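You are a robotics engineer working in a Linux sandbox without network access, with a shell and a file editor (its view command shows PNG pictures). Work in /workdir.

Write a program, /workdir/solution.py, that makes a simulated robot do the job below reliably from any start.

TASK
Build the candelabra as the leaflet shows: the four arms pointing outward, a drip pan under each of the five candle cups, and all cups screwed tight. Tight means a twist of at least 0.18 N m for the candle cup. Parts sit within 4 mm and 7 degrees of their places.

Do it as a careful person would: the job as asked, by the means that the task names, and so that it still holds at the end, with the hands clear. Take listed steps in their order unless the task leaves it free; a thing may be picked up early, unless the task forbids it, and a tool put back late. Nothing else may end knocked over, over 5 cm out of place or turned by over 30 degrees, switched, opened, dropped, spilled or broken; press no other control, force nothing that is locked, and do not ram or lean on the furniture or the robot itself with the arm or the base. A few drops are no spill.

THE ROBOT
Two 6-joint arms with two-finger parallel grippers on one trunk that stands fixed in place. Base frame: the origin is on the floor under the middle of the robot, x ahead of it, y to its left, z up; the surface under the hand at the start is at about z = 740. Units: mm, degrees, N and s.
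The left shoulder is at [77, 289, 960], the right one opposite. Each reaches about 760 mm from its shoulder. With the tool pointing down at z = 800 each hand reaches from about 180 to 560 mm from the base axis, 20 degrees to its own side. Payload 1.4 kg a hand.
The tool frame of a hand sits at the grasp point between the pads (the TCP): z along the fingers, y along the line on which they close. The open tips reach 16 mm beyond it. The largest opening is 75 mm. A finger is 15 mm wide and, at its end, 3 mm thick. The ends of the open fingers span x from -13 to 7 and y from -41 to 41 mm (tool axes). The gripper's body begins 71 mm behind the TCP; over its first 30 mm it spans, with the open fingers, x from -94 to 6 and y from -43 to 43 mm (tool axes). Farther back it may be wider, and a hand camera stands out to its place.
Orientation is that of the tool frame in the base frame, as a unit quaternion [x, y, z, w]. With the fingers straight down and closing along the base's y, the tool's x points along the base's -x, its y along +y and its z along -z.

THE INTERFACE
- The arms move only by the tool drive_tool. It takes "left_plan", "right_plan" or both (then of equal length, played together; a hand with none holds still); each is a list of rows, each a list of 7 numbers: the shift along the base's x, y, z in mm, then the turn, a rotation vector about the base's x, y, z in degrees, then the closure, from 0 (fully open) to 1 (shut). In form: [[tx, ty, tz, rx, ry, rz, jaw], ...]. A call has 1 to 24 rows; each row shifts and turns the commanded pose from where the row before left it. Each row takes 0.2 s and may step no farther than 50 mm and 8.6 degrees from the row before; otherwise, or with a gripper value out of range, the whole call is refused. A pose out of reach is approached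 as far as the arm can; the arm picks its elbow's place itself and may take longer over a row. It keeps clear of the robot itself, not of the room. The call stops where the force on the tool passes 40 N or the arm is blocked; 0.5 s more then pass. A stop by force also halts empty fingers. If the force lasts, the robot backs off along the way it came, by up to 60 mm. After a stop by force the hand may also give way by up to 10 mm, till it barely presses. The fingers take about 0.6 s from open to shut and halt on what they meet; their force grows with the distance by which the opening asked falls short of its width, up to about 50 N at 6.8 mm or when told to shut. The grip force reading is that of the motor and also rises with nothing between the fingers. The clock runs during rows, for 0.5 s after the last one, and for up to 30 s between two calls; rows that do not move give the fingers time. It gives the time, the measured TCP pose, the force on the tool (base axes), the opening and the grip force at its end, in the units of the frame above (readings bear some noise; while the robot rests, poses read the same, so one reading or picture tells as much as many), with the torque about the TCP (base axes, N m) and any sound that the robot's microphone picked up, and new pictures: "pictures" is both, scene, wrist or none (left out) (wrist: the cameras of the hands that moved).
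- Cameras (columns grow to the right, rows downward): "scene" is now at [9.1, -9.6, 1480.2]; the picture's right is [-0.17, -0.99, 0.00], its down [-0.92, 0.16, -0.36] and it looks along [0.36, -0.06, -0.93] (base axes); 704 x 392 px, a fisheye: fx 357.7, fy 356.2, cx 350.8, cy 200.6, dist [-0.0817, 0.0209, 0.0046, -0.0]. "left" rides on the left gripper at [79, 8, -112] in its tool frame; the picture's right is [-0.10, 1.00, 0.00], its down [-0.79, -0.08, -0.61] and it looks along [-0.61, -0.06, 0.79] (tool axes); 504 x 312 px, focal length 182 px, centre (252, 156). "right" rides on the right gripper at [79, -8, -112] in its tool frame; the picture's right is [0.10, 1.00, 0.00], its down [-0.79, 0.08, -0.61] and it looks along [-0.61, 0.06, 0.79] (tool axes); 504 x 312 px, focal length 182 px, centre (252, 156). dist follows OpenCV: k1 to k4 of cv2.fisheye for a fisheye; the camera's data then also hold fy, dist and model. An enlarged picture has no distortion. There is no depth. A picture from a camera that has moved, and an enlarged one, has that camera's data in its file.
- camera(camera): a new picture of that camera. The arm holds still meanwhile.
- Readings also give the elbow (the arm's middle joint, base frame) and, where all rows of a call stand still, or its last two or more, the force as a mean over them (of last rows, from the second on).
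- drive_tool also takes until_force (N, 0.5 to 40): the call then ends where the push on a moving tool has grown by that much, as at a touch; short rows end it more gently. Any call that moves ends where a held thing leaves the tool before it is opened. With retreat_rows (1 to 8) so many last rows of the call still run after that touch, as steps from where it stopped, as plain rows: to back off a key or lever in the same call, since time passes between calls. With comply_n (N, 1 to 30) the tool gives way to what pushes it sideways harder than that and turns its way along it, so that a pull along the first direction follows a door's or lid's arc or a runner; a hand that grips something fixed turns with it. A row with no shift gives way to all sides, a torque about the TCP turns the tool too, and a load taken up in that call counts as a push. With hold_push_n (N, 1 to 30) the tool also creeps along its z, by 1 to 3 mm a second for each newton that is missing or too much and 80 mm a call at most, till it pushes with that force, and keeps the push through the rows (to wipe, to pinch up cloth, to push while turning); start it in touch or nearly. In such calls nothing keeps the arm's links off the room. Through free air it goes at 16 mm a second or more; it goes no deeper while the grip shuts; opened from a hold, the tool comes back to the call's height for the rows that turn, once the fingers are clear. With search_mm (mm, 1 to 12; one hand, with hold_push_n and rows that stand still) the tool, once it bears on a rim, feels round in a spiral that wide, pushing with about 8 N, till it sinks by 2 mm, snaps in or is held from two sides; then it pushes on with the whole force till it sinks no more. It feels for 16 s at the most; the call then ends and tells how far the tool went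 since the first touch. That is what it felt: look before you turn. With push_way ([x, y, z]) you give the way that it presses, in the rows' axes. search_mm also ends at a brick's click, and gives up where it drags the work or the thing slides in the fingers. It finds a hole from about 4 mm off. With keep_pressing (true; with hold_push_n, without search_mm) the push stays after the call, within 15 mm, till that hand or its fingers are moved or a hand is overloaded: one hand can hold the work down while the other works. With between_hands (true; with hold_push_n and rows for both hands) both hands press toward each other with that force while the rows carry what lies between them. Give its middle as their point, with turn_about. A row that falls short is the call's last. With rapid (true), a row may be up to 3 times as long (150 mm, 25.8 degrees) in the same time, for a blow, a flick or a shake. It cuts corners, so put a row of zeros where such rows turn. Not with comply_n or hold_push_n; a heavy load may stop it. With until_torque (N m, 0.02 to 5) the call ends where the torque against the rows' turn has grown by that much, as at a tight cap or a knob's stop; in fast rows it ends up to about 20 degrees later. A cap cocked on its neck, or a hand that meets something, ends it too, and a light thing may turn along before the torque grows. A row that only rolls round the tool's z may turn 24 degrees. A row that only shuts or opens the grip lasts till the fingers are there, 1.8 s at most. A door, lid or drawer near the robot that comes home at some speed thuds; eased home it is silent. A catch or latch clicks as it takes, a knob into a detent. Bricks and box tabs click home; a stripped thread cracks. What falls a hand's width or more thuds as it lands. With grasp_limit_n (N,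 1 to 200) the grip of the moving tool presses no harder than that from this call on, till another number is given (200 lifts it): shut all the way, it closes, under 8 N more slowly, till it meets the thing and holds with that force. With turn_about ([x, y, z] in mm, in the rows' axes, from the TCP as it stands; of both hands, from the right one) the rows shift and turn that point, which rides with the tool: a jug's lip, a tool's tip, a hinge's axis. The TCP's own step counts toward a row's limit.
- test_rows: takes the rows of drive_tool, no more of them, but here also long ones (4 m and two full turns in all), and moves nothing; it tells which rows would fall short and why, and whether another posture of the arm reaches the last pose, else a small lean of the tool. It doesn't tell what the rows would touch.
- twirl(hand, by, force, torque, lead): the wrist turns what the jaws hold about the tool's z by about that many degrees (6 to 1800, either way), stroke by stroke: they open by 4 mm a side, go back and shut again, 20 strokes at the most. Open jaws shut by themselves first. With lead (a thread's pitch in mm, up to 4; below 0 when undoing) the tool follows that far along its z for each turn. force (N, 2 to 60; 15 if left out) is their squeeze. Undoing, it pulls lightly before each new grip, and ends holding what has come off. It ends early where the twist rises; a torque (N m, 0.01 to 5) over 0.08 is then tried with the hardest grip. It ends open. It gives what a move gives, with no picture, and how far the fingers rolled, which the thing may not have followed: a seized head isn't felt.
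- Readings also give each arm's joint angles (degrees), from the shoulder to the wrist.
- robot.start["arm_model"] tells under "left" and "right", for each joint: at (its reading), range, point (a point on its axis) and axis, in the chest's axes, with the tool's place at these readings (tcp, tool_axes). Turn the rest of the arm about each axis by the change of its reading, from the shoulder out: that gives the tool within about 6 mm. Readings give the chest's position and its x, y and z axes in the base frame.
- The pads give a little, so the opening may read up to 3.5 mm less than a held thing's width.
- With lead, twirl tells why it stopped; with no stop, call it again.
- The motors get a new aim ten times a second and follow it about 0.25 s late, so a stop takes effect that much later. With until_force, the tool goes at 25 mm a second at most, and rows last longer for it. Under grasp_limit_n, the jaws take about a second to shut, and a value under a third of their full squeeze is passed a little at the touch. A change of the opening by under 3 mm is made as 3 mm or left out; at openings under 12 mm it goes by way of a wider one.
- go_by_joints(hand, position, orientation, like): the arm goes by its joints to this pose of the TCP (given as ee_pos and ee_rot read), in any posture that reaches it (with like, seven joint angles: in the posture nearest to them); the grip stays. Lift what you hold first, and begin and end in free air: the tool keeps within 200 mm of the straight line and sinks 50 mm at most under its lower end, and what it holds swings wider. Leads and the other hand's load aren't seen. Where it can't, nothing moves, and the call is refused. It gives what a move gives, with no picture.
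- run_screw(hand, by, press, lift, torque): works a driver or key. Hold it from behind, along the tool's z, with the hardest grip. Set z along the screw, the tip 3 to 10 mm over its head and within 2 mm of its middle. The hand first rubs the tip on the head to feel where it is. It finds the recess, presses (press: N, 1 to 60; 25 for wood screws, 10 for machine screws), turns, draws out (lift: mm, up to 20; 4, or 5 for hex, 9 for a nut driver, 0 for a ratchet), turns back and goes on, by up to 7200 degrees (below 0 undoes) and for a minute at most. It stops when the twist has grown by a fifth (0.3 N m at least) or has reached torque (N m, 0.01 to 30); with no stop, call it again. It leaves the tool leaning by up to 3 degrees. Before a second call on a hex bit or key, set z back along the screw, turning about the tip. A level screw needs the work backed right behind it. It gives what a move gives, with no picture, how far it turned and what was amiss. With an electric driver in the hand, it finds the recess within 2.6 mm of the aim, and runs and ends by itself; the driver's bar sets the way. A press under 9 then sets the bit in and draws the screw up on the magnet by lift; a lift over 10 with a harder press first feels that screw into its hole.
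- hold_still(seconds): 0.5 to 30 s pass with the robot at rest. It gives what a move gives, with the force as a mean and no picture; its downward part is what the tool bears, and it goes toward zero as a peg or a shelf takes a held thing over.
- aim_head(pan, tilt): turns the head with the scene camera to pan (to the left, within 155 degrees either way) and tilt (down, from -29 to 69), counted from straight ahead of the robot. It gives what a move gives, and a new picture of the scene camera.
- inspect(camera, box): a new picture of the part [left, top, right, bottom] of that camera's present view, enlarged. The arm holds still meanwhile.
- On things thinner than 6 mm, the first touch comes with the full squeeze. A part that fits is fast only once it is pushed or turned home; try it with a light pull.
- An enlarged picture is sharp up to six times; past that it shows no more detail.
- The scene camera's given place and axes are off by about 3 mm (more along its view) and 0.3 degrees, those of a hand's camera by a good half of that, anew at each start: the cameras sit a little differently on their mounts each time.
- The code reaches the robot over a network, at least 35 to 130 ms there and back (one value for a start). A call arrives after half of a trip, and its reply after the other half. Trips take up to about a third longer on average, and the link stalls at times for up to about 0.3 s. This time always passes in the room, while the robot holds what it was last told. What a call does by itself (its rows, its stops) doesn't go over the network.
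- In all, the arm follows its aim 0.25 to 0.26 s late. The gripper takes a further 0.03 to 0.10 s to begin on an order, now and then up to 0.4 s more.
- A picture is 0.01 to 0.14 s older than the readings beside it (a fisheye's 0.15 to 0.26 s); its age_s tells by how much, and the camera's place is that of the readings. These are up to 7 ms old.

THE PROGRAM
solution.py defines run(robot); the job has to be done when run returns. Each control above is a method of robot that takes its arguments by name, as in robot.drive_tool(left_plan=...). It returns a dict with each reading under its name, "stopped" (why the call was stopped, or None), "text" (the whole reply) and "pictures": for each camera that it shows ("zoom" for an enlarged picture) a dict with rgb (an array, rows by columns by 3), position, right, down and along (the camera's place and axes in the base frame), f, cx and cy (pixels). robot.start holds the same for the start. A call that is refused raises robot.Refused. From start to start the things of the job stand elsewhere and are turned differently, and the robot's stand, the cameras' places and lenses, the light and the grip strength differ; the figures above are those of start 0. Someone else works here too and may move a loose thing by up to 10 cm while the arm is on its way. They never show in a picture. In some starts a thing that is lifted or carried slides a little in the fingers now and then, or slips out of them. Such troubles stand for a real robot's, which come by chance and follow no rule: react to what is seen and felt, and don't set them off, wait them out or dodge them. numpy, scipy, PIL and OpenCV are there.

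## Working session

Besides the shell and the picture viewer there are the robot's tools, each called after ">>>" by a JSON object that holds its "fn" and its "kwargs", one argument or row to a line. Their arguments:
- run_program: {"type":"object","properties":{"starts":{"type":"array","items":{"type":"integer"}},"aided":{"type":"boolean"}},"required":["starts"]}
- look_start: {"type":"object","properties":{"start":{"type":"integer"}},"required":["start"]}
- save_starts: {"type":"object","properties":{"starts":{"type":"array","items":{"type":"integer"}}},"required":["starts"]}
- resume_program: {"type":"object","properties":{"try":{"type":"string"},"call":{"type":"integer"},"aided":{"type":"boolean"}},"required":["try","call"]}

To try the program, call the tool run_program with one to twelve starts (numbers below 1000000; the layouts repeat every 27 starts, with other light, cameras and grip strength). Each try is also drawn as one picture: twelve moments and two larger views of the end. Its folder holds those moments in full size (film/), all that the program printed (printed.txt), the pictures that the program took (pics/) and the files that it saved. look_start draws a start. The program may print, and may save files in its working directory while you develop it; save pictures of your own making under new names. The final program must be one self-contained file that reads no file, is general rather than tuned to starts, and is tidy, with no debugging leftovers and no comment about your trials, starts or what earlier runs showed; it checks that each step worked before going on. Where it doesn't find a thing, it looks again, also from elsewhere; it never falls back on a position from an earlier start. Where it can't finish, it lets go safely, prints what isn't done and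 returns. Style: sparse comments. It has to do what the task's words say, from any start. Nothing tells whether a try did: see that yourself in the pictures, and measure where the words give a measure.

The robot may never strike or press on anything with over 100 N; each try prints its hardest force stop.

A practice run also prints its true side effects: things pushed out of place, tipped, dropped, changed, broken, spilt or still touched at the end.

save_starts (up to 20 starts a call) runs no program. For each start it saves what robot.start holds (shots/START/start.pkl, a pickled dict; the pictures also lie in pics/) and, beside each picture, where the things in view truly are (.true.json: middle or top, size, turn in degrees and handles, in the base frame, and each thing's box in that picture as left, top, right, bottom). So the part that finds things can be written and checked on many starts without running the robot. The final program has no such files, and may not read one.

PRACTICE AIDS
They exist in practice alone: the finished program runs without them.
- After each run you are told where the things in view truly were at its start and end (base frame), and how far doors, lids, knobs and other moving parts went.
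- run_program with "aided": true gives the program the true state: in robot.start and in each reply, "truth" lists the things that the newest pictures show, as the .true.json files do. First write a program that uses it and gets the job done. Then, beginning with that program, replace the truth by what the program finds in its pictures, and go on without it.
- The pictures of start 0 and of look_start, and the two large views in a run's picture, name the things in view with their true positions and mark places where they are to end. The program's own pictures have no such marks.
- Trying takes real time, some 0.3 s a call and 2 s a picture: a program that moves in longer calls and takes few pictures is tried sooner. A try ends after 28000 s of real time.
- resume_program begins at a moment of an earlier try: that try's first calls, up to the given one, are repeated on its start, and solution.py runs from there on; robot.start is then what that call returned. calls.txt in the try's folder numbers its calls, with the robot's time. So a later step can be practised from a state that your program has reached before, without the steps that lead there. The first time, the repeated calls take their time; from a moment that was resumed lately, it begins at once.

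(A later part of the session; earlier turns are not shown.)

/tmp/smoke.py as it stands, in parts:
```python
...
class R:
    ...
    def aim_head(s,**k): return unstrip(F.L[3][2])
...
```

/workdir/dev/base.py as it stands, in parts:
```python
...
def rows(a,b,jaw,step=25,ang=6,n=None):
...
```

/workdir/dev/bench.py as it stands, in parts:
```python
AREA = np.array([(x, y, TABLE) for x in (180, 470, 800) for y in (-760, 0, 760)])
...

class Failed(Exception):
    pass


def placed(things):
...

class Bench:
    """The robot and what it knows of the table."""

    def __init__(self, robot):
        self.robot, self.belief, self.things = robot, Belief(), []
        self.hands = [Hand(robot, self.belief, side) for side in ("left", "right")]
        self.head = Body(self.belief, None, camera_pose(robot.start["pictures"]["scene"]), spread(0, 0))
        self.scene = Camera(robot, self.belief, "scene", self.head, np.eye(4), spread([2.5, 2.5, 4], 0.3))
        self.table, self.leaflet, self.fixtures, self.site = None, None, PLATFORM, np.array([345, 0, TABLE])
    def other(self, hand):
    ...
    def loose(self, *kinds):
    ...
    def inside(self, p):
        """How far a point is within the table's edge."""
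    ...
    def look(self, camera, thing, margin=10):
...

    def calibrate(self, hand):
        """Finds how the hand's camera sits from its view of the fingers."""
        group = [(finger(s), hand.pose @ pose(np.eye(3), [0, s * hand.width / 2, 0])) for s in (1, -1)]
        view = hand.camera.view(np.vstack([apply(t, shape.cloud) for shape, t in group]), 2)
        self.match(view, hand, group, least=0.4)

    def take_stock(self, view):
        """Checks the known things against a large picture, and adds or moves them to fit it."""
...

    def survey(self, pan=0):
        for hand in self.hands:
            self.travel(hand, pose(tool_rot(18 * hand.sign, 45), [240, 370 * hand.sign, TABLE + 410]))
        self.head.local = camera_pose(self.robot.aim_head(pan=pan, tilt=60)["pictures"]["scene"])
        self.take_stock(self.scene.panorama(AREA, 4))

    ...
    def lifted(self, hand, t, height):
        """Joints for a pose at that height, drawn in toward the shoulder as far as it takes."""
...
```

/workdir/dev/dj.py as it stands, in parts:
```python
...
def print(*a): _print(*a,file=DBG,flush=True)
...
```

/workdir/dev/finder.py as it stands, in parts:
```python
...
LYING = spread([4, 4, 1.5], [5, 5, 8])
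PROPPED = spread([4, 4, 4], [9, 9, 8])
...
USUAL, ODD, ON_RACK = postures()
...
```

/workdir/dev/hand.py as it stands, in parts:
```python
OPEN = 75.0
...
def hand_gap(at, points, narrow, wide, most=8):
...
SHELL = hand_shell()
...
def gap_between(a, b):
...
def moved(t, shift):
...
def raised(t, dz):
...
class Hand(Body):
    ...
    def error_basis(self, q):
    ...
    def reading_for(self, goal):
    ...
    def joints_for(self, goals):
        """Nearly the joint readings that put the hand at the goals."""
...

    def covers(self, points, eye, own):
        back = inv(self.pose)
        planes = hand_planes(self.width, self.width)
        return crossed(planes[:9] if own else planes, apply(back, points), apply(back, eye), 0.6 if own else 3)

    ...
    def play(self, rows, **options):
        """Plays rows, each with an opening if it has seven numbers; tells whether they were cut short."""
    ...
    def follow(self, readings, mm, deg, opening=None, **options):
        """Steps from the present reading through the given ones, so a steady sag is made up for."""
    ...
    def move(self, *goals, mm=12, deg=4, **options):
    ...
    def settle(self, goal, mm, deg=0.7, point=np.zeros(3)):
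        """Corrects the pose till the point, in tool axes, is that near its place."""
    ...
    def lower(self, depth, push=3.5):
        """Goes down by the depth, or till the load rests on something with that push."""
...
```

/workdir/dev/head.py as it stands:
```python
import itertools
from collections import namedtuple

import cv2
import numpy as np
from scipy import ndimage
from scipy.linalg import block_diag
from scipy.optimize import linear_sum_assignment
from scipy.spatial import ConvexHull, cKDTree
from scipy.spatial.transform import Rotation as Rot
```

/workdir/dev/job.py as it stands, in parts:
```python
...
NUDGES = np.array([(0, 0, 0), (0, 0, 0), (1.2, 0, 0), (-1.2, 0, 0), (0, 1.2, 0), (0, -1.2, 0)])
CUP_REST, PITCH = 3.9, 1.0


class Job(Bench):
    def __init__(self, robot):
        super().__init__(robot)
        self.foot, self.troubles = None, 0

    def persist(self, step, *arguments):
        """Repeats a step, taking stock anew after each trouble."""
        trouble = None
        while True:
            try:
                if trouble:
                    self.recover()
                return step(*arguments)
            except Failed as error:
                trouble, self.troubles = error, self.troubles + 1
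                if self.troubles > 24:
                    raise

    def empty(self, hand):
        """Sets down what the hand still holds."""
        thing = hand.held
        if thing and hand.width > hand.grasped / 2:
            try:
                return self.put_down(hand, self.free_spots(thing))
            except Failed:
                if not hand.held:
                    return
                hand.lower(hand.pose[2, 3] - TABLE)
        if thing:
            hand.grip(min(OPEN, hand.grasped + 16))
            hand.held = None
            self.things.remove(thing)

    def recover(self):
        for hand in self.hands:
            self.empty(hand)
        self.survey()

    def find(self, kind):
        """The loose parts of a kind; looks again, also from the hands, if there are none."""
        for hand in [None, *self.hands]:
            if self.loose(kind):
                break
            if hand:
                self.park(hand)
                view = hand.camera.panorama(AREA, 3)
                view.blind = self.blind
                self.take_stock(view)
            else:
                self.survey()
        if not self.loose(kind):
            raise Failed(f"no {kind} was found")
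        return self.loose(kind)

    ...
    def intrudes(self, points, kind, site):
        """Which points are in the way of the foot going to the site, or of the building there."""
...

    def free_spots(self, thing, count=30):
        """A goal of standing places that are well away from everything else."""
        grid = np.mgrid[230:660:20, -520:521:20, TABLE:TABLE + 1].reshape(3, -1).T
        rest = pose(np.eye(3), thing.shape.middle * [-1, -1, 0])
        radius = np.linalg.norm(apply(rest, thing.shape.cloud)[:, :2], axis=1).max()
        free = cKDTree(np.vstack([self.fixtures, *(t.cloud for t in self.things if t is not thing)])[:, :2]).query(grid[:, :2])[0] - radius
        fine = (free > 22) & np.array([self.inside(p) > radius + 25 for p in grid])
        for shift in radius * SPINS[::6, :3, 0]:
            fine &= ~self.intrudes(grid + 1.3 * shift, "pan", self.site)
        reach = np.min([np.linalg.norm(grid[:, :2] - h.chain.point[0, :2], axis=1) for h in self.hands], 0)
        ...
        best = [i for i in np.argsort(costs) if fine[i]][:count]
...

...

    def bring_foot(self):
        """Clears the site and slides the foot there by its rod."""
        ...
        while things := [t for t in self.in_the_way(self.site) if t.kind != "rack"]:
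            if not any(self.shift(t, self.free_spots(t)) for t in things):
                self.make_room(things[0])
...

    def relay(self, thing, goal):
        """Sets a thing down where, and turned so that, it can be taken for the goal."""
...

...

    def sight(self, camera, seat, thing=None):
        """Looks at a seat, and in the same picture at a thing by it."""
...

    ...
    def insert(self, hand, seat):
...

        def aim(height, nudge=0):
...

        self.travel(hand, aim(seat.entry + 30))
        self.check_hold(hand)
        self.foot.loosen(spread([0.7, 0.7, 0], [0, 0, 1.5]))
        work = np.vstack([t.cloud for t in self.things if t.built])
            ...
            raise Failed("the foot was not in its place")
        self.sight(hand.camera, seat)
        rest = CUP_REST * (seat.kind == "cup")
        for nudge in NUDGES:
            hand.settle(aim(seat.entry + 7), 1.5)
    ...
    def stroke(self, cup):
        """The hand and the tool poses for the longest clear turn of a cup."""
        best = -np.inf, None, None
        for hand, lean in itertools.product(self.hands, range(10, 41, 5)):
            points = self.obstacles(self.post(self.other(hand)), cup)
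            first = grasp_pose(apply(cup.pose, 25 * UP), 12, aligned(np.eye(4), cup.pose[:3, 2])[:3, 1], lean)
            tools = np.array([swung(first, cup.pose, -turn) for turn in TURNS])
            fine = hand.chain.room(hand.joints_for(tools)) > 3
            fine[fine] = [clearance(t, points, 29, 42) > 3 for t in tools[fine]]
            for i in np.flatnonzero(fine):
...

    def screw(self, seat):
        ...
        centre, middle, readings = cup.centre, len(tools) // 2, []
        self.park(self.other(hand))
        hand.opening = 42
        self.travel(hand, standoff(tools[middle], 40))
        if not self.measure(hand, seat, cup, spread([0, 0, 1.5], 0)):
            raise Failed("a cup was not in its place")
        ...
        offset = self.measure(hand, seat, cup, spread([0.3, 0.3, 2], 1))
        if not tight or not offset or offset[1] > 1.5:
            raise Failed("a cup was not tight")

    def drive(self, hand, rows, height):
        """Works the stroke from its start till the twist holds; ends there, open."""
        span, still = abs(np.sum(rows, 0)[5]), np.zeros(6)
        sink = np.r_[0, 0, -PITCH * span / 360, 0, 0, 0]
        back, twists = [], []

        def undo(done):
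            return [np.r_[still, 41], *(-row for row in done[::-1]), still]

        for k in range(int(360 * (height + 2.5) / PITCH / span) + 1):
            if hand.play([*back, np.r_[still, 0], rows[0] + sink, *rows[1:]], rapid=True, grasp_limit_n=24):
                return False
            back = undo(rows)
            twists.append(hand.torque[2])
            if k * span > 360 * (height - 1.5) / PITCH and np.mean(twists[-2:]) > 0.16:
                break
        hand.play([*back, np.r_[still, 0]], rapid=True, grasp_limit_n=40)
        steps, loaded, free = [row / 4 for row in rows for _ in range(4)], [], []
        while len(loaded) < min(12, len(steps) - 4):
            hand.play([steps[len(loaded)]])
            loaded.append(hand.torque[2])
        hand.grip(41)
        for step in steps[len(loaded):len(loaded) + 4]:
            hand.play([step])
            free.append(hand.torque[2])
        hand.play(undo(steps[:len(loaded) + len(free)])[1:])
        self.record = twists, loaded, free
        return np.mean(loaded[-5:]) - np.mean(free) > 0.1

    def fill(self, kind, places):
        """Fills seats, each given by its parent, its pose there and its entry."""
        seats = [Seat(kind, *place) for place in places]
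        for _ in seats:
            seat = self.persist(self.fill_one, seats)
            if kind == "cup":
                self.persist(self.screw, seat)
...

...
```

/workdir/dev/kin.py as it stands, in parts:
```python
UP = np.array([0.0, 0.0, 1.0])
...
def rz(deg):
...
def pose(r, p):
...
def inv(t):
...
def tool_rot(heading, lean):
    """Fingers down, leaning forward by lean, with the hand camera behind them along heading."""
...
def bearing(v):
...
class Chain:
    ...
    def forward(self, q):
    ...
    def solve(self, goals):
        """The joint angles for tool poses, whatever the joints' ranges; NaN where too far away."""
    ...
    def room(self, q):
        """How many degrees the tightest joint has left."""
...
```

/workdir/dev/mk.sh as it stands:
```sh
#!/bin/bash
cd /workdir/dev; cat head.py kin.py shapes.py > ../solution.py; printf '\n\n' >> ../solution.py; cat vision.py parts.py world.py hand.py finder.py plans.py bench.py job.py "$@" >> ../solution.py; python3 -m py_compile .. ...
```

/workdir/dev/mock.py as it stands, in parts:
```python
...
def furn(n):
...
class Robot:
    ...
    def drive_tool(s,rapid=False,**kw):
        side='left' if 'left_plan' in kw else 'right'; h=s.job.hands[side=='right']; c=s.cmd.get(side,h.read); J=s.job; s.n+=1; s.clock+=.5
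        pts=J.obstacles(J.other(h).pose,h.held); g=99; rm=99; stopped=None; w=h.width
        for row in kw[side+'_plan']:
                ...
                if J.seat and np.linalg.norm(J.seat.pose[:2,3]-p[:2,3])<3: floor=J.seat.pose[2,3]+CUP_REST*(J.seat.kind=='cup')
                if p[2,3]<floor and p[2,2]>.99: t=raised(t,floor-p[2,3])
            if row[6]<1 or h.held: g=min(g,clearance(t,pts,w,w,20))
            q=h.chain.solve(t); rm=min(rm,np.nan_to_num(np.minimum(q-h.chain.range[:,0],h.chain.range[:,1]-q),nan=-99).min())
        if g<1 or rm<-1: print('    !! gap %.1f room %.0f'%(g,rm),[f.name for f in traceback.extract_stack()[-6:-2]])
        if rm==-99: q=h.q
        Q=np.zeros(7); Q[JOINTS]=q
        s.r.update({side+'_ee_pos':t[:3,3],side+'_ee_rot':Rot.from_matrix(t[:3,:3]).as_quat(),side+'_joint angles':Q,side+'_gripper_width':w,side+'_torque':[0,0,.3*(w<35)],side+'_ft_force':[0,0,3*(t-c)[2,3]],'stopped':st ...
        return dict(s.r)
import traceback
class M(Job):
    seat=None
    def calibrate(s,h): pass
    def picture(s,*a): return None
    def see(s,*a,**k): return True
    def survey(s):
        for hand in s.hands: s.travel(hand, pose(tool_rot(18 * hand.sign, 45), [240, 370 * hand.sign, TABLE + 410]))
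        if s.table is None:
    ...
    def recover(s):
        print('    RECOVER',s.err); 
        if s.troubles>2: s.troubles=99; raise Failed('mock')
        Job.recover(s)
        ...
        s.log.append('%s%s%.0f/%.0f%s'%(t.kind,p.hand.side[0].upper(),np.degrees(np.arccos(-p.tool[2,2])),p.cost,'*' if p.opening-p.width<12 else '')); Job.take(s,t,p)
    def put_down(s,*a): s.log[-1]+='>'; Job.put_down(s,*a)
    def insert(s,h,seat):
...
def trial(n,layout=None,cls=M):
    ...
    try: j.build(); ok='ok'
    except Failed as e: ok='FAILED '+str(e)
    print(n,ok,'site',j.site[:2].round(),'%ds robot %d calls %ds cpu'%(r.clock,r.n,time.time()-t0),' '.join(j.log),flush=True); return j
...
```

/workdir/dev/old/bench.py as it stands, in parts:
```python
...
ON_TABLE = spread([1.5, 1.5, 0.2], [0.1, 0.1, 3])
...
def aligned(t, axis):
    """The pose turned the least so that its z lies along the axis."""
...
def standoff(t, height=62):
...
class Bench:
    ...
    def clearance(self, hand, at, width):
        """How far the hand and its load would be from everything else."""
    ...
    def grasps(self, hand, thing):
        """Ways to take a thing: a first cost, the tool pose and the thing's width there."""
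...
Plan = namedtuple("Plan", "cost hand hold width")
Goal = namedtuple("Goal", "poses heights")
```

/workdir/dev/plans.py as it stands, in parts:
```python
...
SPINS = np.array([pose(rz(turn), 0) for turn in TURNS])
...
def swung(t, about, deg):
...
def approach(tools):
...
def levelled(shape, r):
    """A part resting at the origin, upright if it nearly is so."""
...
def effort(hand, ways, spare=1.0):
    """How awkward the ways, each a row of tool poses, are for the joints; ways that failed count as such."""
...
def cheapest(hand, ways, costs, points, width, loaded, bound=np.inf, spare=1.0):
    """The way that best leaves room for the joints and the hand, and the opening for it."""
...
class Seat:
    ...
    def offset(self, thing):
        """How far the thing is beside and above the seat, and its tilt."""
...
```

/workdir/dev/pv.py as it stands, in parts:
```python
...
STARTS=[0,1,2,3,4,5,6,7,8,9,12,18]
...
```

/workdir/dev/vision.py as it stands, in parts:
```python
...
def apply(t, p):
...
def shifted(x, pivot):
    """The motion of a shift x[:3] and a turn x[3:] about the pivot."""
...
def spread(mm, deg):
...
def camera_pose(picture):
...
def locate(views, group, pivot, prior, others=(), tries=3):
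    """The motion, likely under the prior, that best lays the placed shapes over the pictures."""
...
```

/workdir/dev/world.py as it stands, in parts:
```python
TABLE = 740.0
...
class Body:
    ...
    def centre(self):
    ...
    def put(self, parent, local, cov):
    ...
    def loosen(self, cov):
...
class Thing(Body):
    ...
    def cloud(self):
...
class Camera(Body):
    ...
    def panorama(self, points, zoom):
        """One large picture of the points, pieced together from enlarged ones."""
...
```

```bash
cd /workdir/dev; python3 - <<'E'
s=open('bench.py').read()
head=s[:s.index('    def survey(self')]
head=head.replace('''    def calibrate(self, hand):''','''    def rematch(self, view, thing):
        """Tries the other ways in which a loose thing may rest about its place."""
        shape, others = thing.shape, placed(t for t in self.things if t is not thing)
        by_rack = any(np.linalg.norm(rack.cloud - thing.centre, axis=1).min() < 35 for rack in self.loose("rack"))
        tries = [(pose(rz(turn), [*thing.centre[:2], z]) @ rest, doubt + spread([4, 4, 1], 0)) for kind, rest, doubt, turns in USUAL + ODD
                 if kind == thing.kind for turn in turns for z in (TABLE, TABLE + 18)[:1 + by_rack]]
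        tries.append((thing.pose, PROPPED))
        fits = [locate([view], [(shape, t)], apply(t, shape.middle), doubt, others, 1) for t, doubt in tries]
        ranks = np.array([fit.quality * min(1, fit.support / 15) for fit in fits])
        best = np.argmax(ranks)
        if ranks[best] > max(0.55, ranks[-1] + 0.04):
            thing.put(None, fits[best].move @ tries[best][0], tries[best][1])

    def calibrate(self, hand):''')
body='''    def survey(self):
        for hand in sorted(self.hands, key=lambda h: np.linalg.norm(h.pose[:2, 3] - self.site[:2])):
            self.retire(hand, self.posts(hand)[-1])
        self.head.local = camera_pose(self.robot.aim_head(pan=0, tilt=60)["pictures"]["scene"])
        self.take_stock(self.scene.panorama(AREA, 4))

    def posts(self, hand):
        """Where an idle hand may wait and watch the work; the last is out of everything's way."""
        return [*(pose(tool_rot(-52 * hand.sign, 47), self.site + [-50, y * hand.sign, z]) for y, z in ((255, 245), (325, 265))),
                pose(tool_rot(18 * hand.sign, 45), [240, 370 * hand.sign, TABLE + 410])]

    def retire(self, hand, post):
        if gap_between(hand.pose, post)[0] > 20:
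            points = np.vstack([self.obstacles(), apply(self.other(hand).pose, SHELL)])
            if hand.follow(self.route(hand, post, points, OPEN).readings, 45, 8.4, OPEN):
                raise Failed("a move was stopped")

    def park(self, hand, busy=()):
        """Sends an idle hand to the nearest post that is clear of the other hand's poses."""
        for post in self.posts(hand):
            points = apply(post, SHELL)
            if all(hand_gap(at, points, 0, OPEN) > 5 for at in [self.other(hand).pose, *busy]):
                break
        self.retire(hand, post)

    def obstacles(self, skip=None):
        return np.vstack([self.fixtures, *(t.cloud for t in self.things if t is not skip)])

    def route(self, hand, goal, points, opening):
        """The lowest clear way to the goal, or else the one that lacks the least room."""
        end = hand.chain.solve(hand.reading_for(goal))
        if hand.chain.room(end) < -4:
            raise Failed("a pose was out of reach")
        start, space, best = hand.pose, Space(hand, points), Route(np.inf, None, None)
        widths = sorted([hand.width, opening or hand.width])
        first, last = space.gap(start, hand.width, hand.width), space.gap(goal, *widths)
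        for height, inward in itertools.chain(itertools.product(HEIGHTS, [0]), itertools.product(HEIGHTS[::2], [0.12, 0.25])):
            stops = [hand.q, *hand.lifted(start, height, inward), *hand.lifted(goal, height, inward)[::-1], end]
            way = [q for a, b in zip(stops, stops[1:])
                   for q in np.linspace(a, b, int(np.linalg.norm((b - a) / [4.5, 4.5, 5, 8, 8, 8])) + 2)[1:]]
            readings, poses, lack = [hand.chain.forward(q)[0] for q in way], [], 0
            for i, (q, reading) in enumerate(zip(way, readings)):
                at = shifted(hand.error_basis(q) @ hand.error, reading[:3, 3]) @ reading
                wanted = min(25, first - 3 + 0.15 * gap_between(at, start)[0], last - 3 + 0.15 * gap_between(at, goal)[0])
                lack = max(lack, wanted - space.gap(at, *(widths if i >= len(way) // 3 else [hand.width] * 2)))
                poses.append(at)
                if lack >= best.lack:
                    break
            best = min(best, Route(lack, readings, poses), key=lambda route: route.lack)
            if lack <= 0:
                break
        return best

    def travel(self, hand, goal, opening=None, onward=()):
        """Goes to the goal, with the other hand clear of the way and of the poses that follow."""
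        hand.goal = goal
        route = self.route(hand, goal, self.obstacles(hand.held), opening)
        if route.lack > 14:
            raise Failed("no way was clear")
        self.park(self.other(hand), [*route.poses, *onward])
        if hand.follow(route.readings, 45, 8.4, opening) or not hand.settle(goal, 3, 1.5):
            raise Failed("a move was stopped")

    def plan(self, thing, goals):
        """For each goal the cheapest grasp that serves both here and there."""
        best, families, others = [Plan(np.inf)] * len(goals), grasps(thing), self.obstacles(thing)
        every = np.vstack([others, thing.cloud])
        every = every[np.linalg.norm(every - thing.centre, axis=1) < 420]
        for hand in sorted(self.hands, key=lambda h: -h.sign * thing.centre[1]):
            for cost, tools, width in families:
                start = cheapest(hand, approach(tools), cost, every, width, False, max(plan.cost for plan in best))
                for k, goal in enumerate(goals if start.opening else ()):
                    end = cheapest(hand, goal.ways @ inv(thing.pose) @ tools[0], start.cost + goal.costs, others, width, True, best[k].cost)
                    if end.opening:
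                        best[k] = Plan(end.cost, hand, tools[start.index], width, start.opening, end.index)
        return best

    def ending(self, hand, goal):
        """The best way to the goal for what the hand holds: the thing's last pose, and the opening to let go with."""
        end = cheapest(hand, goal.ways @ inv(hand.held.local), goal.costs, self.obstacles(hand.held), hand.grasped, True, spare=0.1)
        if not end.opening:
            raise Failed(f"the {hand.held.kind} was badly held")
        return goal.ways[end.index, 0], end.opening

    def holds(self, hand):
        """Finds anew how the thing sits in the fingers."""
        if hand.width > hand.grasped / 2:
            view = self.picture(hand.camera, hand.held.cloud, 12)
            for doubt in (spread(0.7, 1.5), spread([4, 1, 4], [4, 12, 4])):
                hand.held.loosen(doubt)
                if self.see(view, hand.held):
                    return True
        return False

    def check_hold(self, hand):
        if not self.holds(hand):
            raise Failed(f"the {hand.held.kind} slipped")

    def sight_loose(self, hand, thing):
        """Finds a thing and its neighbours from above it."""
        view = self.picture(hand.camera, thing.cloud, 35)
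        if thing.pose[2, 2] < 0.9 or not self.see(view, thing):
            thing.loosen(spread([6, 6, 0], [0, 0, 8]))
            if not thing.built:
                self.rematch(view, thing)
            if not self.see(view, thing):
                raise Failed(f"the {thing.kind} was not in its place")
        for near in self.things:
            if near is not thing and not near.parent and np.linalg.norm(near.centre - thing.centre) < 50 + near.shape.radius:
                self.see(view, near)

    def take(self, thing, plan):
        """Shuts the fingers on a thing, guided by the hand's camera."""
        hand, then = plan.hand, thing.pose

        def grasp():
            now = thing.pose
            if thing.shape.round:
                now = aligned(pose(then[:3, :3], now[:3, 3]), now[:3, 2])
            tool = now @ inv(then) @ plan.tool
            if gap_between(tool, plan.tool)[1] > 25 or np.isinf(effort(hand, tool[None, None], 0)):
                raise Failed(f"the {thing.kind} was turned")
            if clearance(tool, self.obstacles(thing), plan.opening, plan.opening) < -0.5:
                raise Failed(f"something was too near the {thing.kind}")
            return tool

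        self.travel(hand, standoff(plan.tool), plan.opening, [plan.tool])
        self.sight_loose(hand, thing)
        stopped = hand.move(standoff(grasp(), 45), standoff(grasp(), 18))
        if not self.look(hand.camera, thing, 12):
            self.sight_loose(hand, thing)
        if stopped or hand.move(standoff(grasp(), 14), grasp(), mm=6) or not hand.settle(grasp(), 1.2, 1):
            raise Failed(f"the hand met something by the {thing.kind}")
        local, hand.found = inv(hand.pose) @ thing.pose, thing.pose[:3, :3]
        hand.grip(0, grasp_limit_n=200)
        if not -4.5 < hand.width - plan.width < 3:
            hand.grip(plan.opening)
            raise Failed(f"the fingers missed the {thing.kind}")
        thing.put(hand, local, spread([1.2, 1, 1.2], [1.5, 3, 1.5]))
        hand.held, hand.grasped = thing, plan.width

    def pick(self, thing, plan):
        self.take(thing, plan)
        plan.hand.move(raised(plan.hand.pose, 14), standoff(plan.hand.pose))
        self.check_hold(plan.hand)

    def release(self, hand, opening, parent, local, doubt, rise):
        thing, hand.held = hand.held, None
        hand.grip(opening)
        thing.put(parent, local, doubt)
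        hand.move(raised(hand.pose, rise), mm=16)

    def stand(self, hand, opening):
        """Lets go of a thing that rests on the table, and checks that it stays."""
        thing = hand.held
        local = moved(levelled(thing.shape, thing.pose[:3, :3]), [*thing.centre[:2], TABLE])
        self.release(hand, opening, None, local, ON_TABLE if local[2, 2] > 0.9 else LYING, 50)
        if not self.look(hand.camera, thing, 20):
            raise Failed(f"the {thing.kind} did not stay where it was put")

    def put_down(self, hand, goal):
        """Sets the held thing on the table; by touch alone if it has turned in the fingers."""
        spot, opening = self.ending(hand, goal)
        self.travel(hand, raised(spot, 55) @ inv(hand.held.local))
        if self.holds(hand):
            hand.settle(raised(spot, 6) @ inv(hand.held.local), 1.5, 0.5)
        hand.lower(hand.held.cloud[:, 2].min() - TABLE + 6)
        self.stand(hand, opening)
'''
head=head.replace('''

class Failed(Exception):''','''HEIGHTS = TABLE + np.array([0, 90, 130, 180, 230, 270, 310, 350])
Route = namedtuple("Route", "lack readings poses")


class Failed(Exception):''').replace('''class Bench:''','''class Space:
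    """Tells how far a hand and its load would be from the points and the table."""

    def __init__(self, hand, points):
        self.load = apply(hand.held.local, hand.held.shape.cloud) if hand.held else None
        self.points, self.tree = points, cKDTree(points)

    def gap(self, at, narrow, wide, most=26):
        least = clearance(at, self.points, narrow, wide, most)
        if self.load is None:
            return least
        load = apply(at, self.load)
        return min(least, load[:, 2].min() - TABLE, self.tree.query(load, distance_upper_bound=most)[0].min())


class Bench:''')
open('bench.py','w').write(head+body)

def sub(fn,a,b):
    s=open(fn).read(); assert s.count(a)==1,(fn,a,s.count(a)); open(fn,'w').write(s.replace(a,b))
sub('hand.py','''    def covers(self,''','''    def lifted(self, t, height, inward):
        """Joints for the way from a pose up to a height, drawn in toward the shoulder as far as it takes."""
        way, toward = [], (self.chain.point[0] - t[:3, 3]) * [1, 1, 0]
        for z in np.arange(height, t[2, 3] + 5, -45)[::-1]:
            shares = inward * (z == height) + np.arange(0, 0.4, 0.03)
            q = self.joints_for(np.array([moved(t, share * toward + (z - t[2, 3]) * UP) for share in shares]))
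            way += list(q[self.chain.room(q) > 0][:1])
        return way

    def covers(self,''')

s=open('job.py').read()
def rep(a,b,new):
    global s
    i=s.index(a); j=s.index(b,i); s=s[:i]+new+s[j:]
rep('    def __init__(self, robot):','    def find(self','''    def __init__(self, robot):
        super().__init__(robot)
        self.foot = None

    def persist(self, step, *arguments):
        """Repeats a step, taking stock anew after each trouble."""
        for attempt in itertools.count():
            try:
                if attempt:
                    self.recover()
                return step(*arguments)
            except (Failed, self.robot.Refused):
                if attempt == ATTEMPTS:
                    raise
                for hand in self.hands:
                    hand.spurned.append(hand.goal)
                    hand.goal = np.eye(4)

    def empty(self, hand):
        """Sets down what the hand still holds, the way up that it was found."""
        thing = hand.held
        if thing and thing.built:
            self.stand(hand, 30)
        elif thing and hand.width > hand.grasped / 2:
            self.put_down(hand, self.free_spots(thing, hand.found))
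        elif thing:
            hand.held = None
            self.things.remove(thing)

    def recover(self):
        for hand in self.hands:
            self.empty(hand)
        self.survey()

''')
rep('    def free_spots(self','    def bring_foot(self','''    def free_spots(self, thing, r, away=None):
        """A goal of places, well away from everything else, for the thing to rest that way up."""
        grid = np.mgrid[230:660:20, -520:521:20, TABLE:TABLE + 1].reshape(3, -1).T
        rest = levelled(thing.shape, r)
        radius = np.linalg.norm(apply(rest, thing.shape.cloud)[:, :2], axis=1).max()
        free = cKDTree(self.obstacles(thing)[:, :2]).query(grid[:, :2])[0] - radius
        fine = (free > 22) & np.array([self.inside(p) > radius + 25 for p in grid])
        for shift in radius * SPINS[::6, :3, 0]:
            fine &= ~self.intrudes(grid + 1.3 * shift, "pan", self.site)
        if away:
            fine &= np.linalg.norm(grid - away.centre, axis=1) > 190
        reach = np.min([np.linalg.norm(grid[:, :2] - h.chain.point[0, :2], axis=1) for h in self.hands], 0)
        costs = 150 / np.clip(free, 1, 70) + np.maximum(np.abs(reach - 350) - 60, 0) / 25 + np.linalg.norm(grid - thing.centre, axis=1) / 150
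        best = []
        for i in np.flatnonzero(fine)[np.argsort(costs[fine])]:
            if len(best) < 24 and all(np.linalg.norm(grid[i] - grid[k]) > 50 for k in best):
                best.append(i)
        if not best:
            raise Failed("the table had no free spot")
        ways = [[moved(spin @ rest, grid[i] + h * UP) for h in (0, 25, 55)] for i in best for spin in SPINS]
        return Goal(np.array(ways), np.repeat(costs[best], len(SPINS)))

    def clear_away(self, things, away=None):
        """Moves the first of the things that can be taken to a free spot."""
        for thing in things:
            goal = self.free_spots(thing, thing.pose[:3, :3], away)
            plan = self.plan(thing, [goal])[0]
            if plan.hand:
                self.pick(thing, plan)
                self.put_down(plan.hand, goal)
                return True
        return False

    def make_room(self, thing):
        near = sorted((t for t in self.loose() if t is not thing and not t.built), key=lambda t: np.linalg.norm(t.centre - thing.centre))
        if not self.clear_away([t for t in near if np.linalg.norm(t.centre - thing.centre) < 150], thing):
            raise Failed(f"the {thing.kind} could not be taken")

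''')
s=s.replace('''            if not any(self.shift(t, self.free_spots(t)) for t in things):''','''            if not self.clear_away(things):''')
rep('    def relay(self','    def sight(self','''    def stopovers(self, thing, r, goal):
        """Free spots for a thing that way up, weighed by how well it could go on from there to the goal."""
        spots, others = self.free_spots(thing, r), self.obstacles(thing)
        onward, first = np.full(len(spots.costs), np.inf), spots.ways[0, 0]
        with supposed(thing, first):
            families = grasps(thing)
        for hand, (cost, tools, width) in itertools.product(self.hands, families):
            grip = inv(first) @ tools[0]
            end = cheapest(hand, goal.ways @ grip, cost + goal.costs, others, width, True, AWKWARD)
            if end.opening:
                onward = np.minimum(onward, end.cost + effort(hand, approach(spots.ways[:, 0] @ grip)))
        if thing.shape.round and first[2, 2] > 0.9:
            onward = onward.reshape(-1, len(SPINS)).min(1).repeat(len(SPINS))
        return spots.ways[np.isfinite(onward)], (spots.costs + onward)[np.isfinite(onward)]

    def relay(self, thing, goal, bound):
        """Sets a thing down where, and turned so that, it can be taken for the goal more easily."""
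        ups = [np.eye(3), thing.pose[:3, :3]][:1 + (thing.pose[2, 2] < 0.9)]
        ways, costs = map(np.concatenate, zip(*(self.stopovers(thing, r, goal) for r in ups)))
        for _ in range(8):
            plan = self.plan(thing, [Goal(ways, costs)])[0] if len(ways) else Plan(np.inf)
            if not plan.hand:
                break
            spot = ways[plan.index, 0]
            alike = np.array([gap_between(way[0], spot) < 25 for way in ways]).all(1)
            with supposed(thing, spot):
                onward = self.plan(thing, [goal])[0].cost
            if onward < min(AWKWARD, bound - 5):
                self.pick(thing, plan)
                self.put_down(plan.hand, Goal(ways[alike], costs[alike]))
                return True
            keep = np.linalg.norm(ways[:, 0, :3, 3] - spot[:3, 3], axis=1) > 45
            ways, costs = ways[keep], costs[keep]
        return False

    def choose(self, seats):
        """The part, seat and grasp to go on with, so that the other seats stay easy to fill."""
        for _ in range(6):
            things, goals = self.find(seats[0].kind), [seat.goal() for seat in seats]
            plans = [self.plan(thing, goals) for thing in things]
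            costs = np.array([[plan.cost for plan in row] for row in plans])
            i, k = min(zip(*linear_sum_assignment(np.minimum(costs, 60))), key=lambda pair: costs[pair])
            if costs[i, k] < AWKWARD or not self.relay(things[i], goals[k], costs[i, k]):
                if plans[i][k].hand:
                    return things[i], seats[k], plans[i][k]
                self.make_room(things[i])
        raise Failed(f"no grasp served for a {seats[0].kind}")

''')
s=s.replace('''        self.travel(hand, aim(seat.entry + 30))
        self.check_hold(hand)
''','''        space = Space(hand, self.obstacles(thing))
        lookouts = [aim(seat.entry + up, out * seat.pose[:3, 0]) for up in (30, 45, 60, 75) for out in (0, 14)]
        lookouts = [t for t in lookouts if hand.chain.room(hand.joints_for(t)) > 0] or lookouts[:1]
        self.travel(hand, max(lookouts, key=lambda t: space.gap(t, hand.width, hand.width, 17)), None, [tool])
        self.park(self.other(hand), [swung(tool, end, -turn) for turn in (0, 25, 50)[:1 + 2 * (seat.kind == "cup")]])
        self.check_hold(hand)
''').replace('''        self.sight(hand.camera, seat)
        rest =''','''        self.sight(hand.camera, seat)
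        hand.move(aim(seat.entry + 25), aim(seat.entry + 7))
        rest =''')
s=s.replace('''            points = self.obstacles(self.post(self.other(hand)), cup)
''','').replace('''        best = -np.inf, None, None
''','''        best, points = (-np.inf, None, None), self.obstacles(cup)
''').replace('''            fine = hand.chain.room(hand.joints_for(tools)) > 3
''','''            fine = (hand.chain.room(hand.joints_for(tools)) > 3) & (hand.chain.room(hand.joints_for(standoff(tools, 40))) > -3)
''').replace('''        self.park(self.other(hand))
        hand.opening = 42
        self.travel(hand, standoff(tools[middle], 40))
''','''        self.travel(hand, standoff(tools[middle], 40), 42, tools)
''')
rep('    def drive(self','    def fill(self','''    def drive(self, hand, rows, height):
        """Works the stroke from its start till the cup is tight; ends there, open."""
        span, back, squeeze = abs(np.sum(rows, 0)[5]), [], 40
        sink = np.r_[0, 0, -PITCH * span / 360, 0, 0, 0]
        for turned_by in np.arange(span, 360 * (height + 3) / PITCH + span, span):
            if hand.play([*back, SHUT, rows[0] + sink, *rows[1:]], rapid=True, grasp_limit_n=24):
                raise Failed("a stroke was stopped")
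            back, left = undone(rows), height - PITCH * turned_by / 360
            if left < 1.2 and hand.torque[2] > 0.1 or left < -1:
                hand.play([*back, SHUT], rapid=True, grasp_limit_n=squeeze)
                if self.tighten(hand, rows):
                    return True
                back, squeeze = [], 55
        hand.play(back, rapid=True)
        return False

    def tighten(self, hand, rows):
        """Turns the gripped cup in small steps, and tells whether the twist passed that of the free hand by enough."""
        steps, loaded, free = [row / 4 for row in rows for _ in range(4)], [0, 0], []
        while len(loaded) < min(16, len(steps)) and sorted(loaded)[-2] < TIGHT + 0.07:
            hand.play([steps[len(loaded) - 2]])
            loaded.append(hand.torque[2])
        hand.grip(41)
        for step in steps[len(loaded) - 2:len(loaded)]:
            hand.play([step])
            free.append(hand.torque[2])
        hand.play(undone(steps[:len(loaded)])[1:], rapid=True)
        self.record = loaded, free
        return sorted(loaded)[-2] - np.mean(free) > TIGHT

''')
s=s.replace('''CUP_REST, PITCH = 3.9, 1.0

''','''CUP_REST, PITCH, TIGHT = 3.9, 1.0, 0.21
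AWKWARD, ATTEMPTS = 30, 7
SHUT = np.zeros(7)


def undone(rows):
    """Rows that let go of a cup and turn back."""
    return [np.r_[np.zeros(6), 41], *(-row for row in rows[::-1]), np.zeros(6)]


@contextmanager
def supposed(thing, local):
    kept, thing.local = thing.local, local
    yield
    thing.local = kept

''')
s=s.replace('''            seat = self.persist(self.fill_one, seats)
''','''            seat = self.persist(self.fill_one, seats)
''').replace("if not tight or not offset or offset[1] > 1.5:","if not tight or not offset or abs(offset[1]) > 1.8:")
open('job.py','w').write(s)
sub('head.py','from collections import namedtuple\n','from collections import namedtuple\nfrom contextlib import contextmanager\n')

s=open('mock.py').read()
s=s.replace("pts=J.obstacles(J.other(h).pose,h.held)","pts=np.vstack([J.obstacles(h.held),apply(J.other(h).pose,SHELL)])").replace("'stopped':stopped}","'stopped':stopped,'text':''}")
s=s.replace("import traceback\n","    def hold_still(s,seconds): s.clock+=seconds; return dict(s.r)\nimport traceback\n")
s=s.replace("for hand in s.hands: s.travel(hand, pose(tool_rot(18 * hand.sign, 45), [240, 370 * hand.sign, TABLE + 410]))","for hand in s.hands: s.retire(hand,s.posts(hand)[-1])")
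s=s.replace("if s.troubles>2: s.troubles=99; raise Failed('mock')","s.troubles+=1\n        if s.troubles>2: raise KeyError('mock')").replace("    seat=None\n","    seat=None; troubles=0\n    def rematch(s,*a): pass\n").replace("except Failed as e: ok=","except (Failed,KeyError) as e: ok=")
s=s.replace("def put_down(s,*a): s.log[-1]+='>'; Job.put_down(s,*a)","def put_down(s,h,g): t=h.held; Job.put_down(s,h,g); s.log[-1]+='>'+'_'*int(t.pose[2,2]<.9)")
s=s.replace("    except (Failed,KeyError) as e: ok=","    except (Failed,KeyError) as e: ok=")
open('mock.py','w').write(s)
E
cat dbg.py; (timeout 550 python3 mock.py 0 1 2 3 4 5 > /tmp/a.txt 2>&1 & timeout 550 python3 mock.py 6 7 8 9 12 18 > /tmp/b.txt 2>&1; wait); cat /tmp/a.txt /tmp/b.txt | cut -c1-420
```

```text
import sys,os,json,time,pickle
from ld import *
def use(*mods):
    mods=("head",)+mods
    g=sys._getframe(1).f_globals
    for m in mods: exec(compile(open(f'/workdir/dev/{m}.py').read(),f'{m}.py','exec'),g)
def draw(view,group,others=(),im=None,k=1.0,col=(0,0,255)):
    if im is None: im=cv2.resize(view.rgb[...,::-1],None,fx=k,fy=k,interpolation=cv2.INTER_CUBIC)
    p,d,l=view.edges(group,others)
    for a,b in zip(view.project(p-d*l[:,None]*.25),view.project(p+d*l[:,None]*.25)):
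        cv2.line(im,tuple(int(v) for v in ((a+.5)*k-.5)*16),tuple(int(v) for v in ((b+.5)*k-.5)*16),col,1,cv2.LINE_AA,4)
    return im
0 ok site [375. -15.] 927s robot 558 calls 39s cpu panR15/3> beadL30/7> footR40/2 stemL40/6v48 beadL35/3v8 hubL25/2 armR30/3 armL15/3 armL20/7* armL25/10 neckR20/5 panR15/0 cupR15/4 (r 10 170) panR15/0 panR15/0 panR20/1 panR15/1 cupR10/3 (r 10 170) cupR25/5 (r 10 170) cupL15/6 (l 10 170) cupL35/7 (l 10 170)
1 ok site [375.  15.] 917s robot 549 calls 35s cpu panR15/5> panR15/5> footR40/2 stemL40/6v48 beadL35/3v8 hubL20/2 armL15/4 armL30/4 armL25/12 armL10/13* neckL20/5 panR15/0 cupR15/4 (l 10 170) panR15/0 panR15/0 panR15/0 panR30/4 cupR10/3 (r 10 170) cupR15/4 (r 10 170) cupR15/5 (r 10 170) cupR25/5 (l 10 170)
2 ok site [360.  15.] 1001s robot 597 calls 48s cpu panR15/4> panR15/4> armL20/9> cupL10/4> footL40/2 stemL45/7v40 beadL35/3v8 hubL25/2 armL30/3 armL15/4 armR20/8 armL25/12 neckL20/4 panR15/0 cupR15/4 (r 10 160) panR15/0 panR15/0 panR15/0 panR25/6 cupL10/4 (l 10 170) cupR15/4 (r 10 170) cupR15/9* (r 10 170) cupR15/15 (r 10 170)
    !! gap -4.2 room 24 ['insert', 'park', 'retire', 'follow']
3 ok site [360.  -0.] 965s robot 584 calls 39s cpu panR15/5> panR15/4> panR15/5> cupR10/4> footR40/2 stemL45/6v40 beadL35/3v8 hubL40/9* armL30/3 armR15/8 armL20/12 armL15/12 neckL20/5 panR15/0 cupR15/4 (r 10 170) panR15/0 panR15/0 panR15/0 panL15/0 cupR10/4 (r 10 170) cupR15/4 (r 10 170) cupR10/5 (r 10 170) cupR35/11 (l 10 170)
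4 ok site [360. -15.] 908s robot 558 calls 31s cpu panR15/4> panL15/5> neckR20/10> footR40/2 stemL40/7v48 beadL35/3v8 hubL20/2 armL30/3 armL15/4 armL15/7 armR25/7 neckR20/4 panR15/0 cupR15/4 (r 10 170) panL15/0 panR15/0 panR15/1 panR20/1 cupR10/3 (r 10 170) cupR10/4 (r 10 170) cupR10/4 (r 10 170) cupR20/4 (l 10 170)
    !! gap -11.2 room 18 ['travel', 'park', 'retire', 'follow']
    !! gap -14.3 room 28 ['travel', 'park', 'retire', 'follow']
    !! gap -12.2 room 31 ['insert', 'park', 'retire', 'follow']
5 ok site [360.  30.] 972s robot 586 calls 48s cpu panR15/4> cupR10/5> cupL10/6> cupL10/7> footL40/2 stemL45/6v40 beadL35/3v8 hubL20/2 armL30/5 armL15/5 armL15/8 armL5/15 neckL20/4 panR15/0 cupL15/4 (l 10 170) panL15/0 panR15/0 panR15/0 panL5/9* cupR10/3 (r 10 170) cupL10/3 (l 10 170) cupL10/6 (l 10 170) cupR20/6 (r 10 170)
6 ok site [360.  15.] 941s robot 578 calls 41s cpu panR15/5> panR15/4> panL15/4> cupR10/6> footR40/2 stemR40/6v48 beadR35/3v8 hubL25/2 armL15/4 armL15/4 armR30/9 armL25/10 neckL20/4 panR15/0 cupR15/4 (r 10 160) panR15/0 panR15/0 panR15/0 panL15/0 cupR10/4 (r 10 170) cupR10/4 (r 10 170) cupR25/5 (l 10 170) cupL5/14* (l 10 170)
    RECOVER ('the arm could not be taken', ['fill_one', 'choose', 'make_room'])
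    RECOVER ('the arm could not be taken', ['fill_one', 'choose', 'make_room'])
    RECOVER ('the arm could not be taken', ['fill_one', 'choose', 'make_room'])
7 FAILED 'mock' site [435. -15.] 333s robot 181 calls 13s cpu panL20/6> stemL40/6> footR45/2 stemL45/6v40 beadL35/3v8 hubL30/3 armR20/3 armL20/5 armR10/13
    !! gap 7.9 room -99 ['leave', 'release', 'move', 'follow']
8 ok site [390.  15.] 984s robot 580 calls 35s cpu panR15/4> panL15/4> beadR30/7> footL40/2 stemR45/6v40 beadR35/3v8 hubL20/2 armL15/2 armL30/7 armL35/14 armL30/15 neckL30/7 panL15/0 cupR20/5 (l 10 160) panR15/0 panR15/0 panR15/1 panR25/2 cupR15/4 (l 10 170) cupR15/4 (r 10 170) cupR30/6 (l 10 170) cupR45/11 (r 10 170)
    !! gap 0.8 room 54 ['relay', 'put_down', 'put_down', 'lower']
    !! gap -6.7 room 54 ['relay', 'put_down', 'put_down', 'lower']
    !! gap -13.6 room 55 ['relay', 'put_down', 'put_down', 'lower']
    !! gap -14.2 room 55 ['put_down', 'stand', 'release', 'grip']
9 ok site [360.  30.] 927s robot 557 calls 36s cpu panR15/4> footL40/2 stemR45/6v40 beadL35/3v8 hubL40/9v8 armL30/4 armL15/7 armL15/9 armL2/45*>_ armL20/26 neckL20/4 panR15/0 cupL15/4 (l 10 170) panL15/0 panR15/0 panR20/1 panL30/3 cupR10/3 (r 10 170) cupR20/4 (r 10 170) cupR35/7 (r 10 170) cupR35/9 (l 10 170)
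    !! gap -2.1 room 22 ['travel', 'park', 'retire', 'follow']
    !! gap -2.6 room 23 ['take', 'take', 'travel', 'follow']
    !! gap -2.2 room 22 ['travel', 'park', 'retire', 'follow']
    RECOVER ('no way was clear', ['fill_one', 'pick', 'take', 'take', 'travel'])
12 ok site [360.   0.] 1000s robot 602 calls 33s cpu panL15/4> panR15/4> cupR10/5> cupR10/6> cupR10/5> footL40/2 stemR40/6v48 beadR35/3v8 hubL20/2 armL15/3 armL30/4 armL15/6 armL20/13 neckL20/5 panL15/0 cupR15/4 (r 10 170) panR15/0 panR15/0 panL15/1 panR10/8 cupR10/3 (r 10 170) cupR10/3 (r 10 170) cupR10/4 (r 10 170) cupR35/9 cupR40/10 (l 10 170)
18 ok site [375. -15.] 899s robot 555 calls 37s cpu panR15/5> cupR10/3> footR40/2 stemL40/6v48 beadL35/3v8 hubL30/3 armR15/2 armL15/3 armL15/4 armL30/8 neckL20/4 panR15/0 cupR15/4 (r 10 170) panR15/0 panR15/1 panR15/1 panR25/2 cupR10/4 (r 10 170) cupR25/5 (r 10 170) cupR35/8 (l 10 170) cupR0/9 (r 10 170)
```

```bash
cd /workdir/dev; python3 - <<'E'
s=open('mock.py').read()
s=s.replace("if row[6]<1 or h.held: g=min(g,clearance(t,pts,w,w,20))","""if (row[6]<1 or h.held) and clearance(t,pts,w,w,20)<g: g=clearance(t,pts,w,w,20); gt=t,w""")
s=s.replace("""print('    !! gap %.1f room %.0f'%(g,rm),""","""print('    !! gap %.1f room %.0f'%(g,rm),side,gt[0][:3,3].round(),min([(clearance(gt[0],p,gt[1],gt[1]),k) for k,p in [('hand',apply(J.other(h).pose,SHELL)),('fix',J.fixtures)]+[(u.kind,u.cloud) for u in J.things if u is not h.held]])[1],'from',h.pose[:3,3].round(),'to',t[:3,3].round(),'other',J.other(h).pose[:3,3].round(),J.log[-1:],""")
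s=s.replace("if p[2,3]<floor and p[2,2]>.99: t=raised(t,floor-p[2,3])","low=apply(p,h.held.shape.cloud)[:,2].min() if floor==TABLE else p[2,3]\n                if low<floor: t=raised(t,floor-low)")
open('mock.py','w').write(s)
E
(timeout 550 python3 mock.py 3 5 > /tmp/a.txt 2>&1 & timeout 550 python3 mock.py 12 9 > /tmp/b.txt 2>&1; wait); cat /tmp/a.txt /tmp/b.txt | cut -c1-260; cat > /tmp/d7.py <<'E'
from mock import *
j=trial(7); t=j.loose('arm')[0]; print(t.centre,bearing(t.pose[:3,0]),j.leaflet[[0,-1,24,-25]].round())
for h in j.hands:
  for cost,tools,w in grasps(t):
    e=effort(h,approach(tools))[0]
    if np.isfinite(e): print(h.side,round(cost,1),w,round(np.degrees(np.arccos(-tools[0][2,2]))),round(e,1),[round(clearance(a,j.obstacles(t),w+10,w+10),1) for a in approach(tools)[0]])
E
PYTHONPATH=. python3 /tmp/d7.py | tail -25
```

```text
    !! gap -4.2 room 24 right [ 310. -255.  985.] hand from [ 310. -325. 1005.] to [ 310. -255.  985.] other [288. -56. 935.] ['armL20/12'] ['insert', 'park', 'retire', 'follow']
3 ok site [360.  -0.] 965s robot 584 calls 46s cpu panR15/5> panR15/4> panR15/5> cupR10/4> footR40/2 stemL45/6v40 beadL35/3v8 hubL40/9* armL30/3 armR15/8 armL20/12 armL15/12 neckL20/5 panR15/0 cupR15/4 (r 10 170) panR15/0 panR15/0 panR15/0 panL15/0 cupR10/4 (r
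    !! gap -11.2 room 18 right [ 316. -290. 1007.] fix from [358.  27. 970.] to [ 316. -290. 1007.] other [310. 285. 985.] ['cupL15/4'] ['travel', 'park', 'retire', 'follow']
    !! gap -14.3 room 28 right [ 310. -295. 1005.] fix from [ 316. -290. 1007.] to [ 310. -295. 1005.] other [310. 285. 985.] ['cupL15/4'] ['travel', 'park', 'retire', 'follow']
    !! gap -12.2 room 31 right [ 311. -286. 1001.] fix from [ 310. -295. 1005.] to [ 310. -225.  985.] other [357.  32. 985.] ['cupL15/4'] ['insert', 'park', 'retire', 'follow']
5 ok site [360.  30.] 972s robot 586 calls 54s cpu panR15/4> cupR10/5> cupL10/6> cupL10/7> footL40/2 stemL45/6v40 beadL35/3v8 hubL20/2 armL30/5 armL15/5 armL15/8 armL5/15 neckL20/4 panR15/0 cupL15/4 (l 10 170) panL15/0 panR15/0 panR15/0 panL5/9* cupR10/3 (r 10
    !! gap -2.1 room 22 right [ 310. -325. 1005.] fix from [ 310. -255.  985.] to [ 310. -325. 1005.] other [263. -62. 823.] ['panL15/4'] ['travel', 'park', 'retire', 'follow']
    !! gap -2.6 room 23 right [ 318. -320. 1000.] fix from [ 310. -325. 1005.] to [385.   0. 823.] other [310. 255. 985.] ['panR15/4'] ['take', 'take', 'travel', 'follow']
    !! gap -2.2 room 22 right [ 310. -325. 1005.] fix from [408. -60. 941.] to [ 310. -325. 1005.] other [310. 255. 985.] ['panL15/1'] ['travel', 'park', 'retire', 'follow']
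    RECOVER ('no way was clear', ['fill_one', 'pick', 'take', 'take', 'travel'])
12 ok site [360.   0.] 1000s robot 602 calls 39s cpu panL15/4> panR15/4> cupR10/5> cupR10/6> cupR10/5> footL40/2 stemR40/6v48 beadR35/3v8 hubL20/2 armL15/3 armL30/4 armL15/6 armL20/13 neckL20/5 panL15/0 cupR15/4 (r 10 170) panR15/0 panR15/0 panL15/1 panR10/8 c
9 ok site [360.  30.] 926s robot 556 calls 41s cpu panR15/4> footL40/2 stemR45/6v40 beadL35/3v8 hubL40/9v8 armL30/4 armL15/7 armL15/9 armL2/45*>_ armL20/26 neckL20/4 panR15/0 cupL15/4 (l 10 170) panL15/0 panR15/0 panR20/1 panL30/3 cupR10/3 (r 10 170) cupR20/4 Traceback (most recent call last):
  File "/tmp/d7.py", line 1, in <module>
    from mock import *
  File "/workdir/dev/mock.py", line 1, in <module>
    from pv import *
  File "/workdir/dev/pv.py", line 1, in <module>
    from dbg import *
  File "/workdir/dev/dbg.py", line 2, in <module>
    from ld import *
  File "/workdir/dev/ld.py", line 1, in <module>
    import pickle,cv2,numpy as np,sys
ModuleNotFoundError: No module named 'cv2'
```

```bash
cd /workdir/dev; cp /tmp/d7.py d7.py; python3 d7.py | tail -32; python3 - <<'E'
from mock import *
for n in STARTS:
    (t,l),_=furn(n); print(n,cv2.boxPoints(cv2.minAreaRect(t[:,:2].astype(np.float32))).round().astype(int).tolist(), l[[0,-25],:2].round().tolist())
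E
```

```text
    RECOVER ('the arm could not be taken', ['fill_one', 'choose', 'make_room'])
    RECOVER ('the arm could not be taken', ['fill_one', 'choose', 'make_room'])
    RECOVER ('the arm could not be taken', ['fill_one', 'choose', 'make_room'])
7 FAILED 'mock' site [435. -15.] 333s robot 181 calls 11s cpu panL20/6> stemL40/6> footR45/2 stemL45/6v40 beadL35/3v8 hubL30/3 armR20/3 armL20/5 armR10/13
[676.86  61.86 765.99] 24.25782564077085 [[ 745.  129.  740.]
 [ 843. -288. 1030.]
 [ 822.  133. 1030.]
 [ 766. -291.  740.]]
left 5.5 7.2 55 13.2 [np.float64(-13.5), np.float64(-2.1), np.float64(8.0), np.float64(8.0)]
left 5.5 7.2 55 9.8 [np.float64(-12.5), np.float64(-1.1), np.float64(8.0), np.float64(8.0)]
left 8.5 7.2 55 10.5 [np.float64(-11.4), np.float64(-0.1), np.float64(8.0), np.float64(8.0)]
left 8.5 7.2 55 7.3 [np.float64(-10.0), np.float64(1.3), np.float64(8.0), np.float64(8.0)]
right 5.5 7.2 55 9.6 [np.float64(-13.5), np.float64(-2.1), np.float64(8.0), np.float64(8.0)]
right 5.5 7.2 55 4.6 [np.float64(-12.5), np.float64(-1.1), np.float64(8.0), np.float64(8.0)]
right 8.5 7.2 55 5.6 [np.float64(-11.4), np.float64(-0.1), np.float64(8.0), np.float64(8.0)]
right 8.5 7.2 55 3.5 [np.float64(-10.0), np.float64(1.3), np.float64(8.0), np.float64(8.0)]
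0 [[250, -597], [836, -603], [848, 626], [262, 632]] [[659.0, 225.0], [653.0, -195.0]]
1 [[209, -602], [792, -603], [793, 630], [210, 631]] [[608.0, 214.0], [600.0, -207.0]]
2 [[207, 773], [212, -470], [801, -468], [796, 776]] [[612.0, 282.0], [608.0, -143.0]]
3 [[205, 683], [209, -555], [793, -554], [789, 685]] [[582.0, 319.0], [604.0, -101.0]]
4 [[200, 529], [205, -710], [788, -708], [784, 531]] [[595.0, 105.0], [594.0, -316.0]]
5 [[153, 840], [155, -404], [740, -403], [738, 841]] [[542.0, 393.0], [550.0, -31.0]]
6 [[211, 678], [213, -563], [801, -562], [800, 679]] [[604.0, 272.0], [602.0, -150.0]]
7 [[356, 523], [358, -715], [953, -714], [950, 524]] [[745.0, 129.0], [766.0, -291.0]]
8 [[311, 675], [313, -559], [901, -558], [899, 676]] [[714.0, 288.0], [710.0, -133.0]]
9 [[255, -511], [849, -516], [859, 733], [265, 738]] [[666.0, 344.0], [659.0, -80.0]]
12 [[209, -459], [791, -460], [793, 773], [211, 774]] [[580.0, 330.0], [578.0, -90.0]]
18 [[255, 634], [258, -615], [853, -614], [850, 636]] [[664.0, 236.0], [659.0, -189.0]]
```

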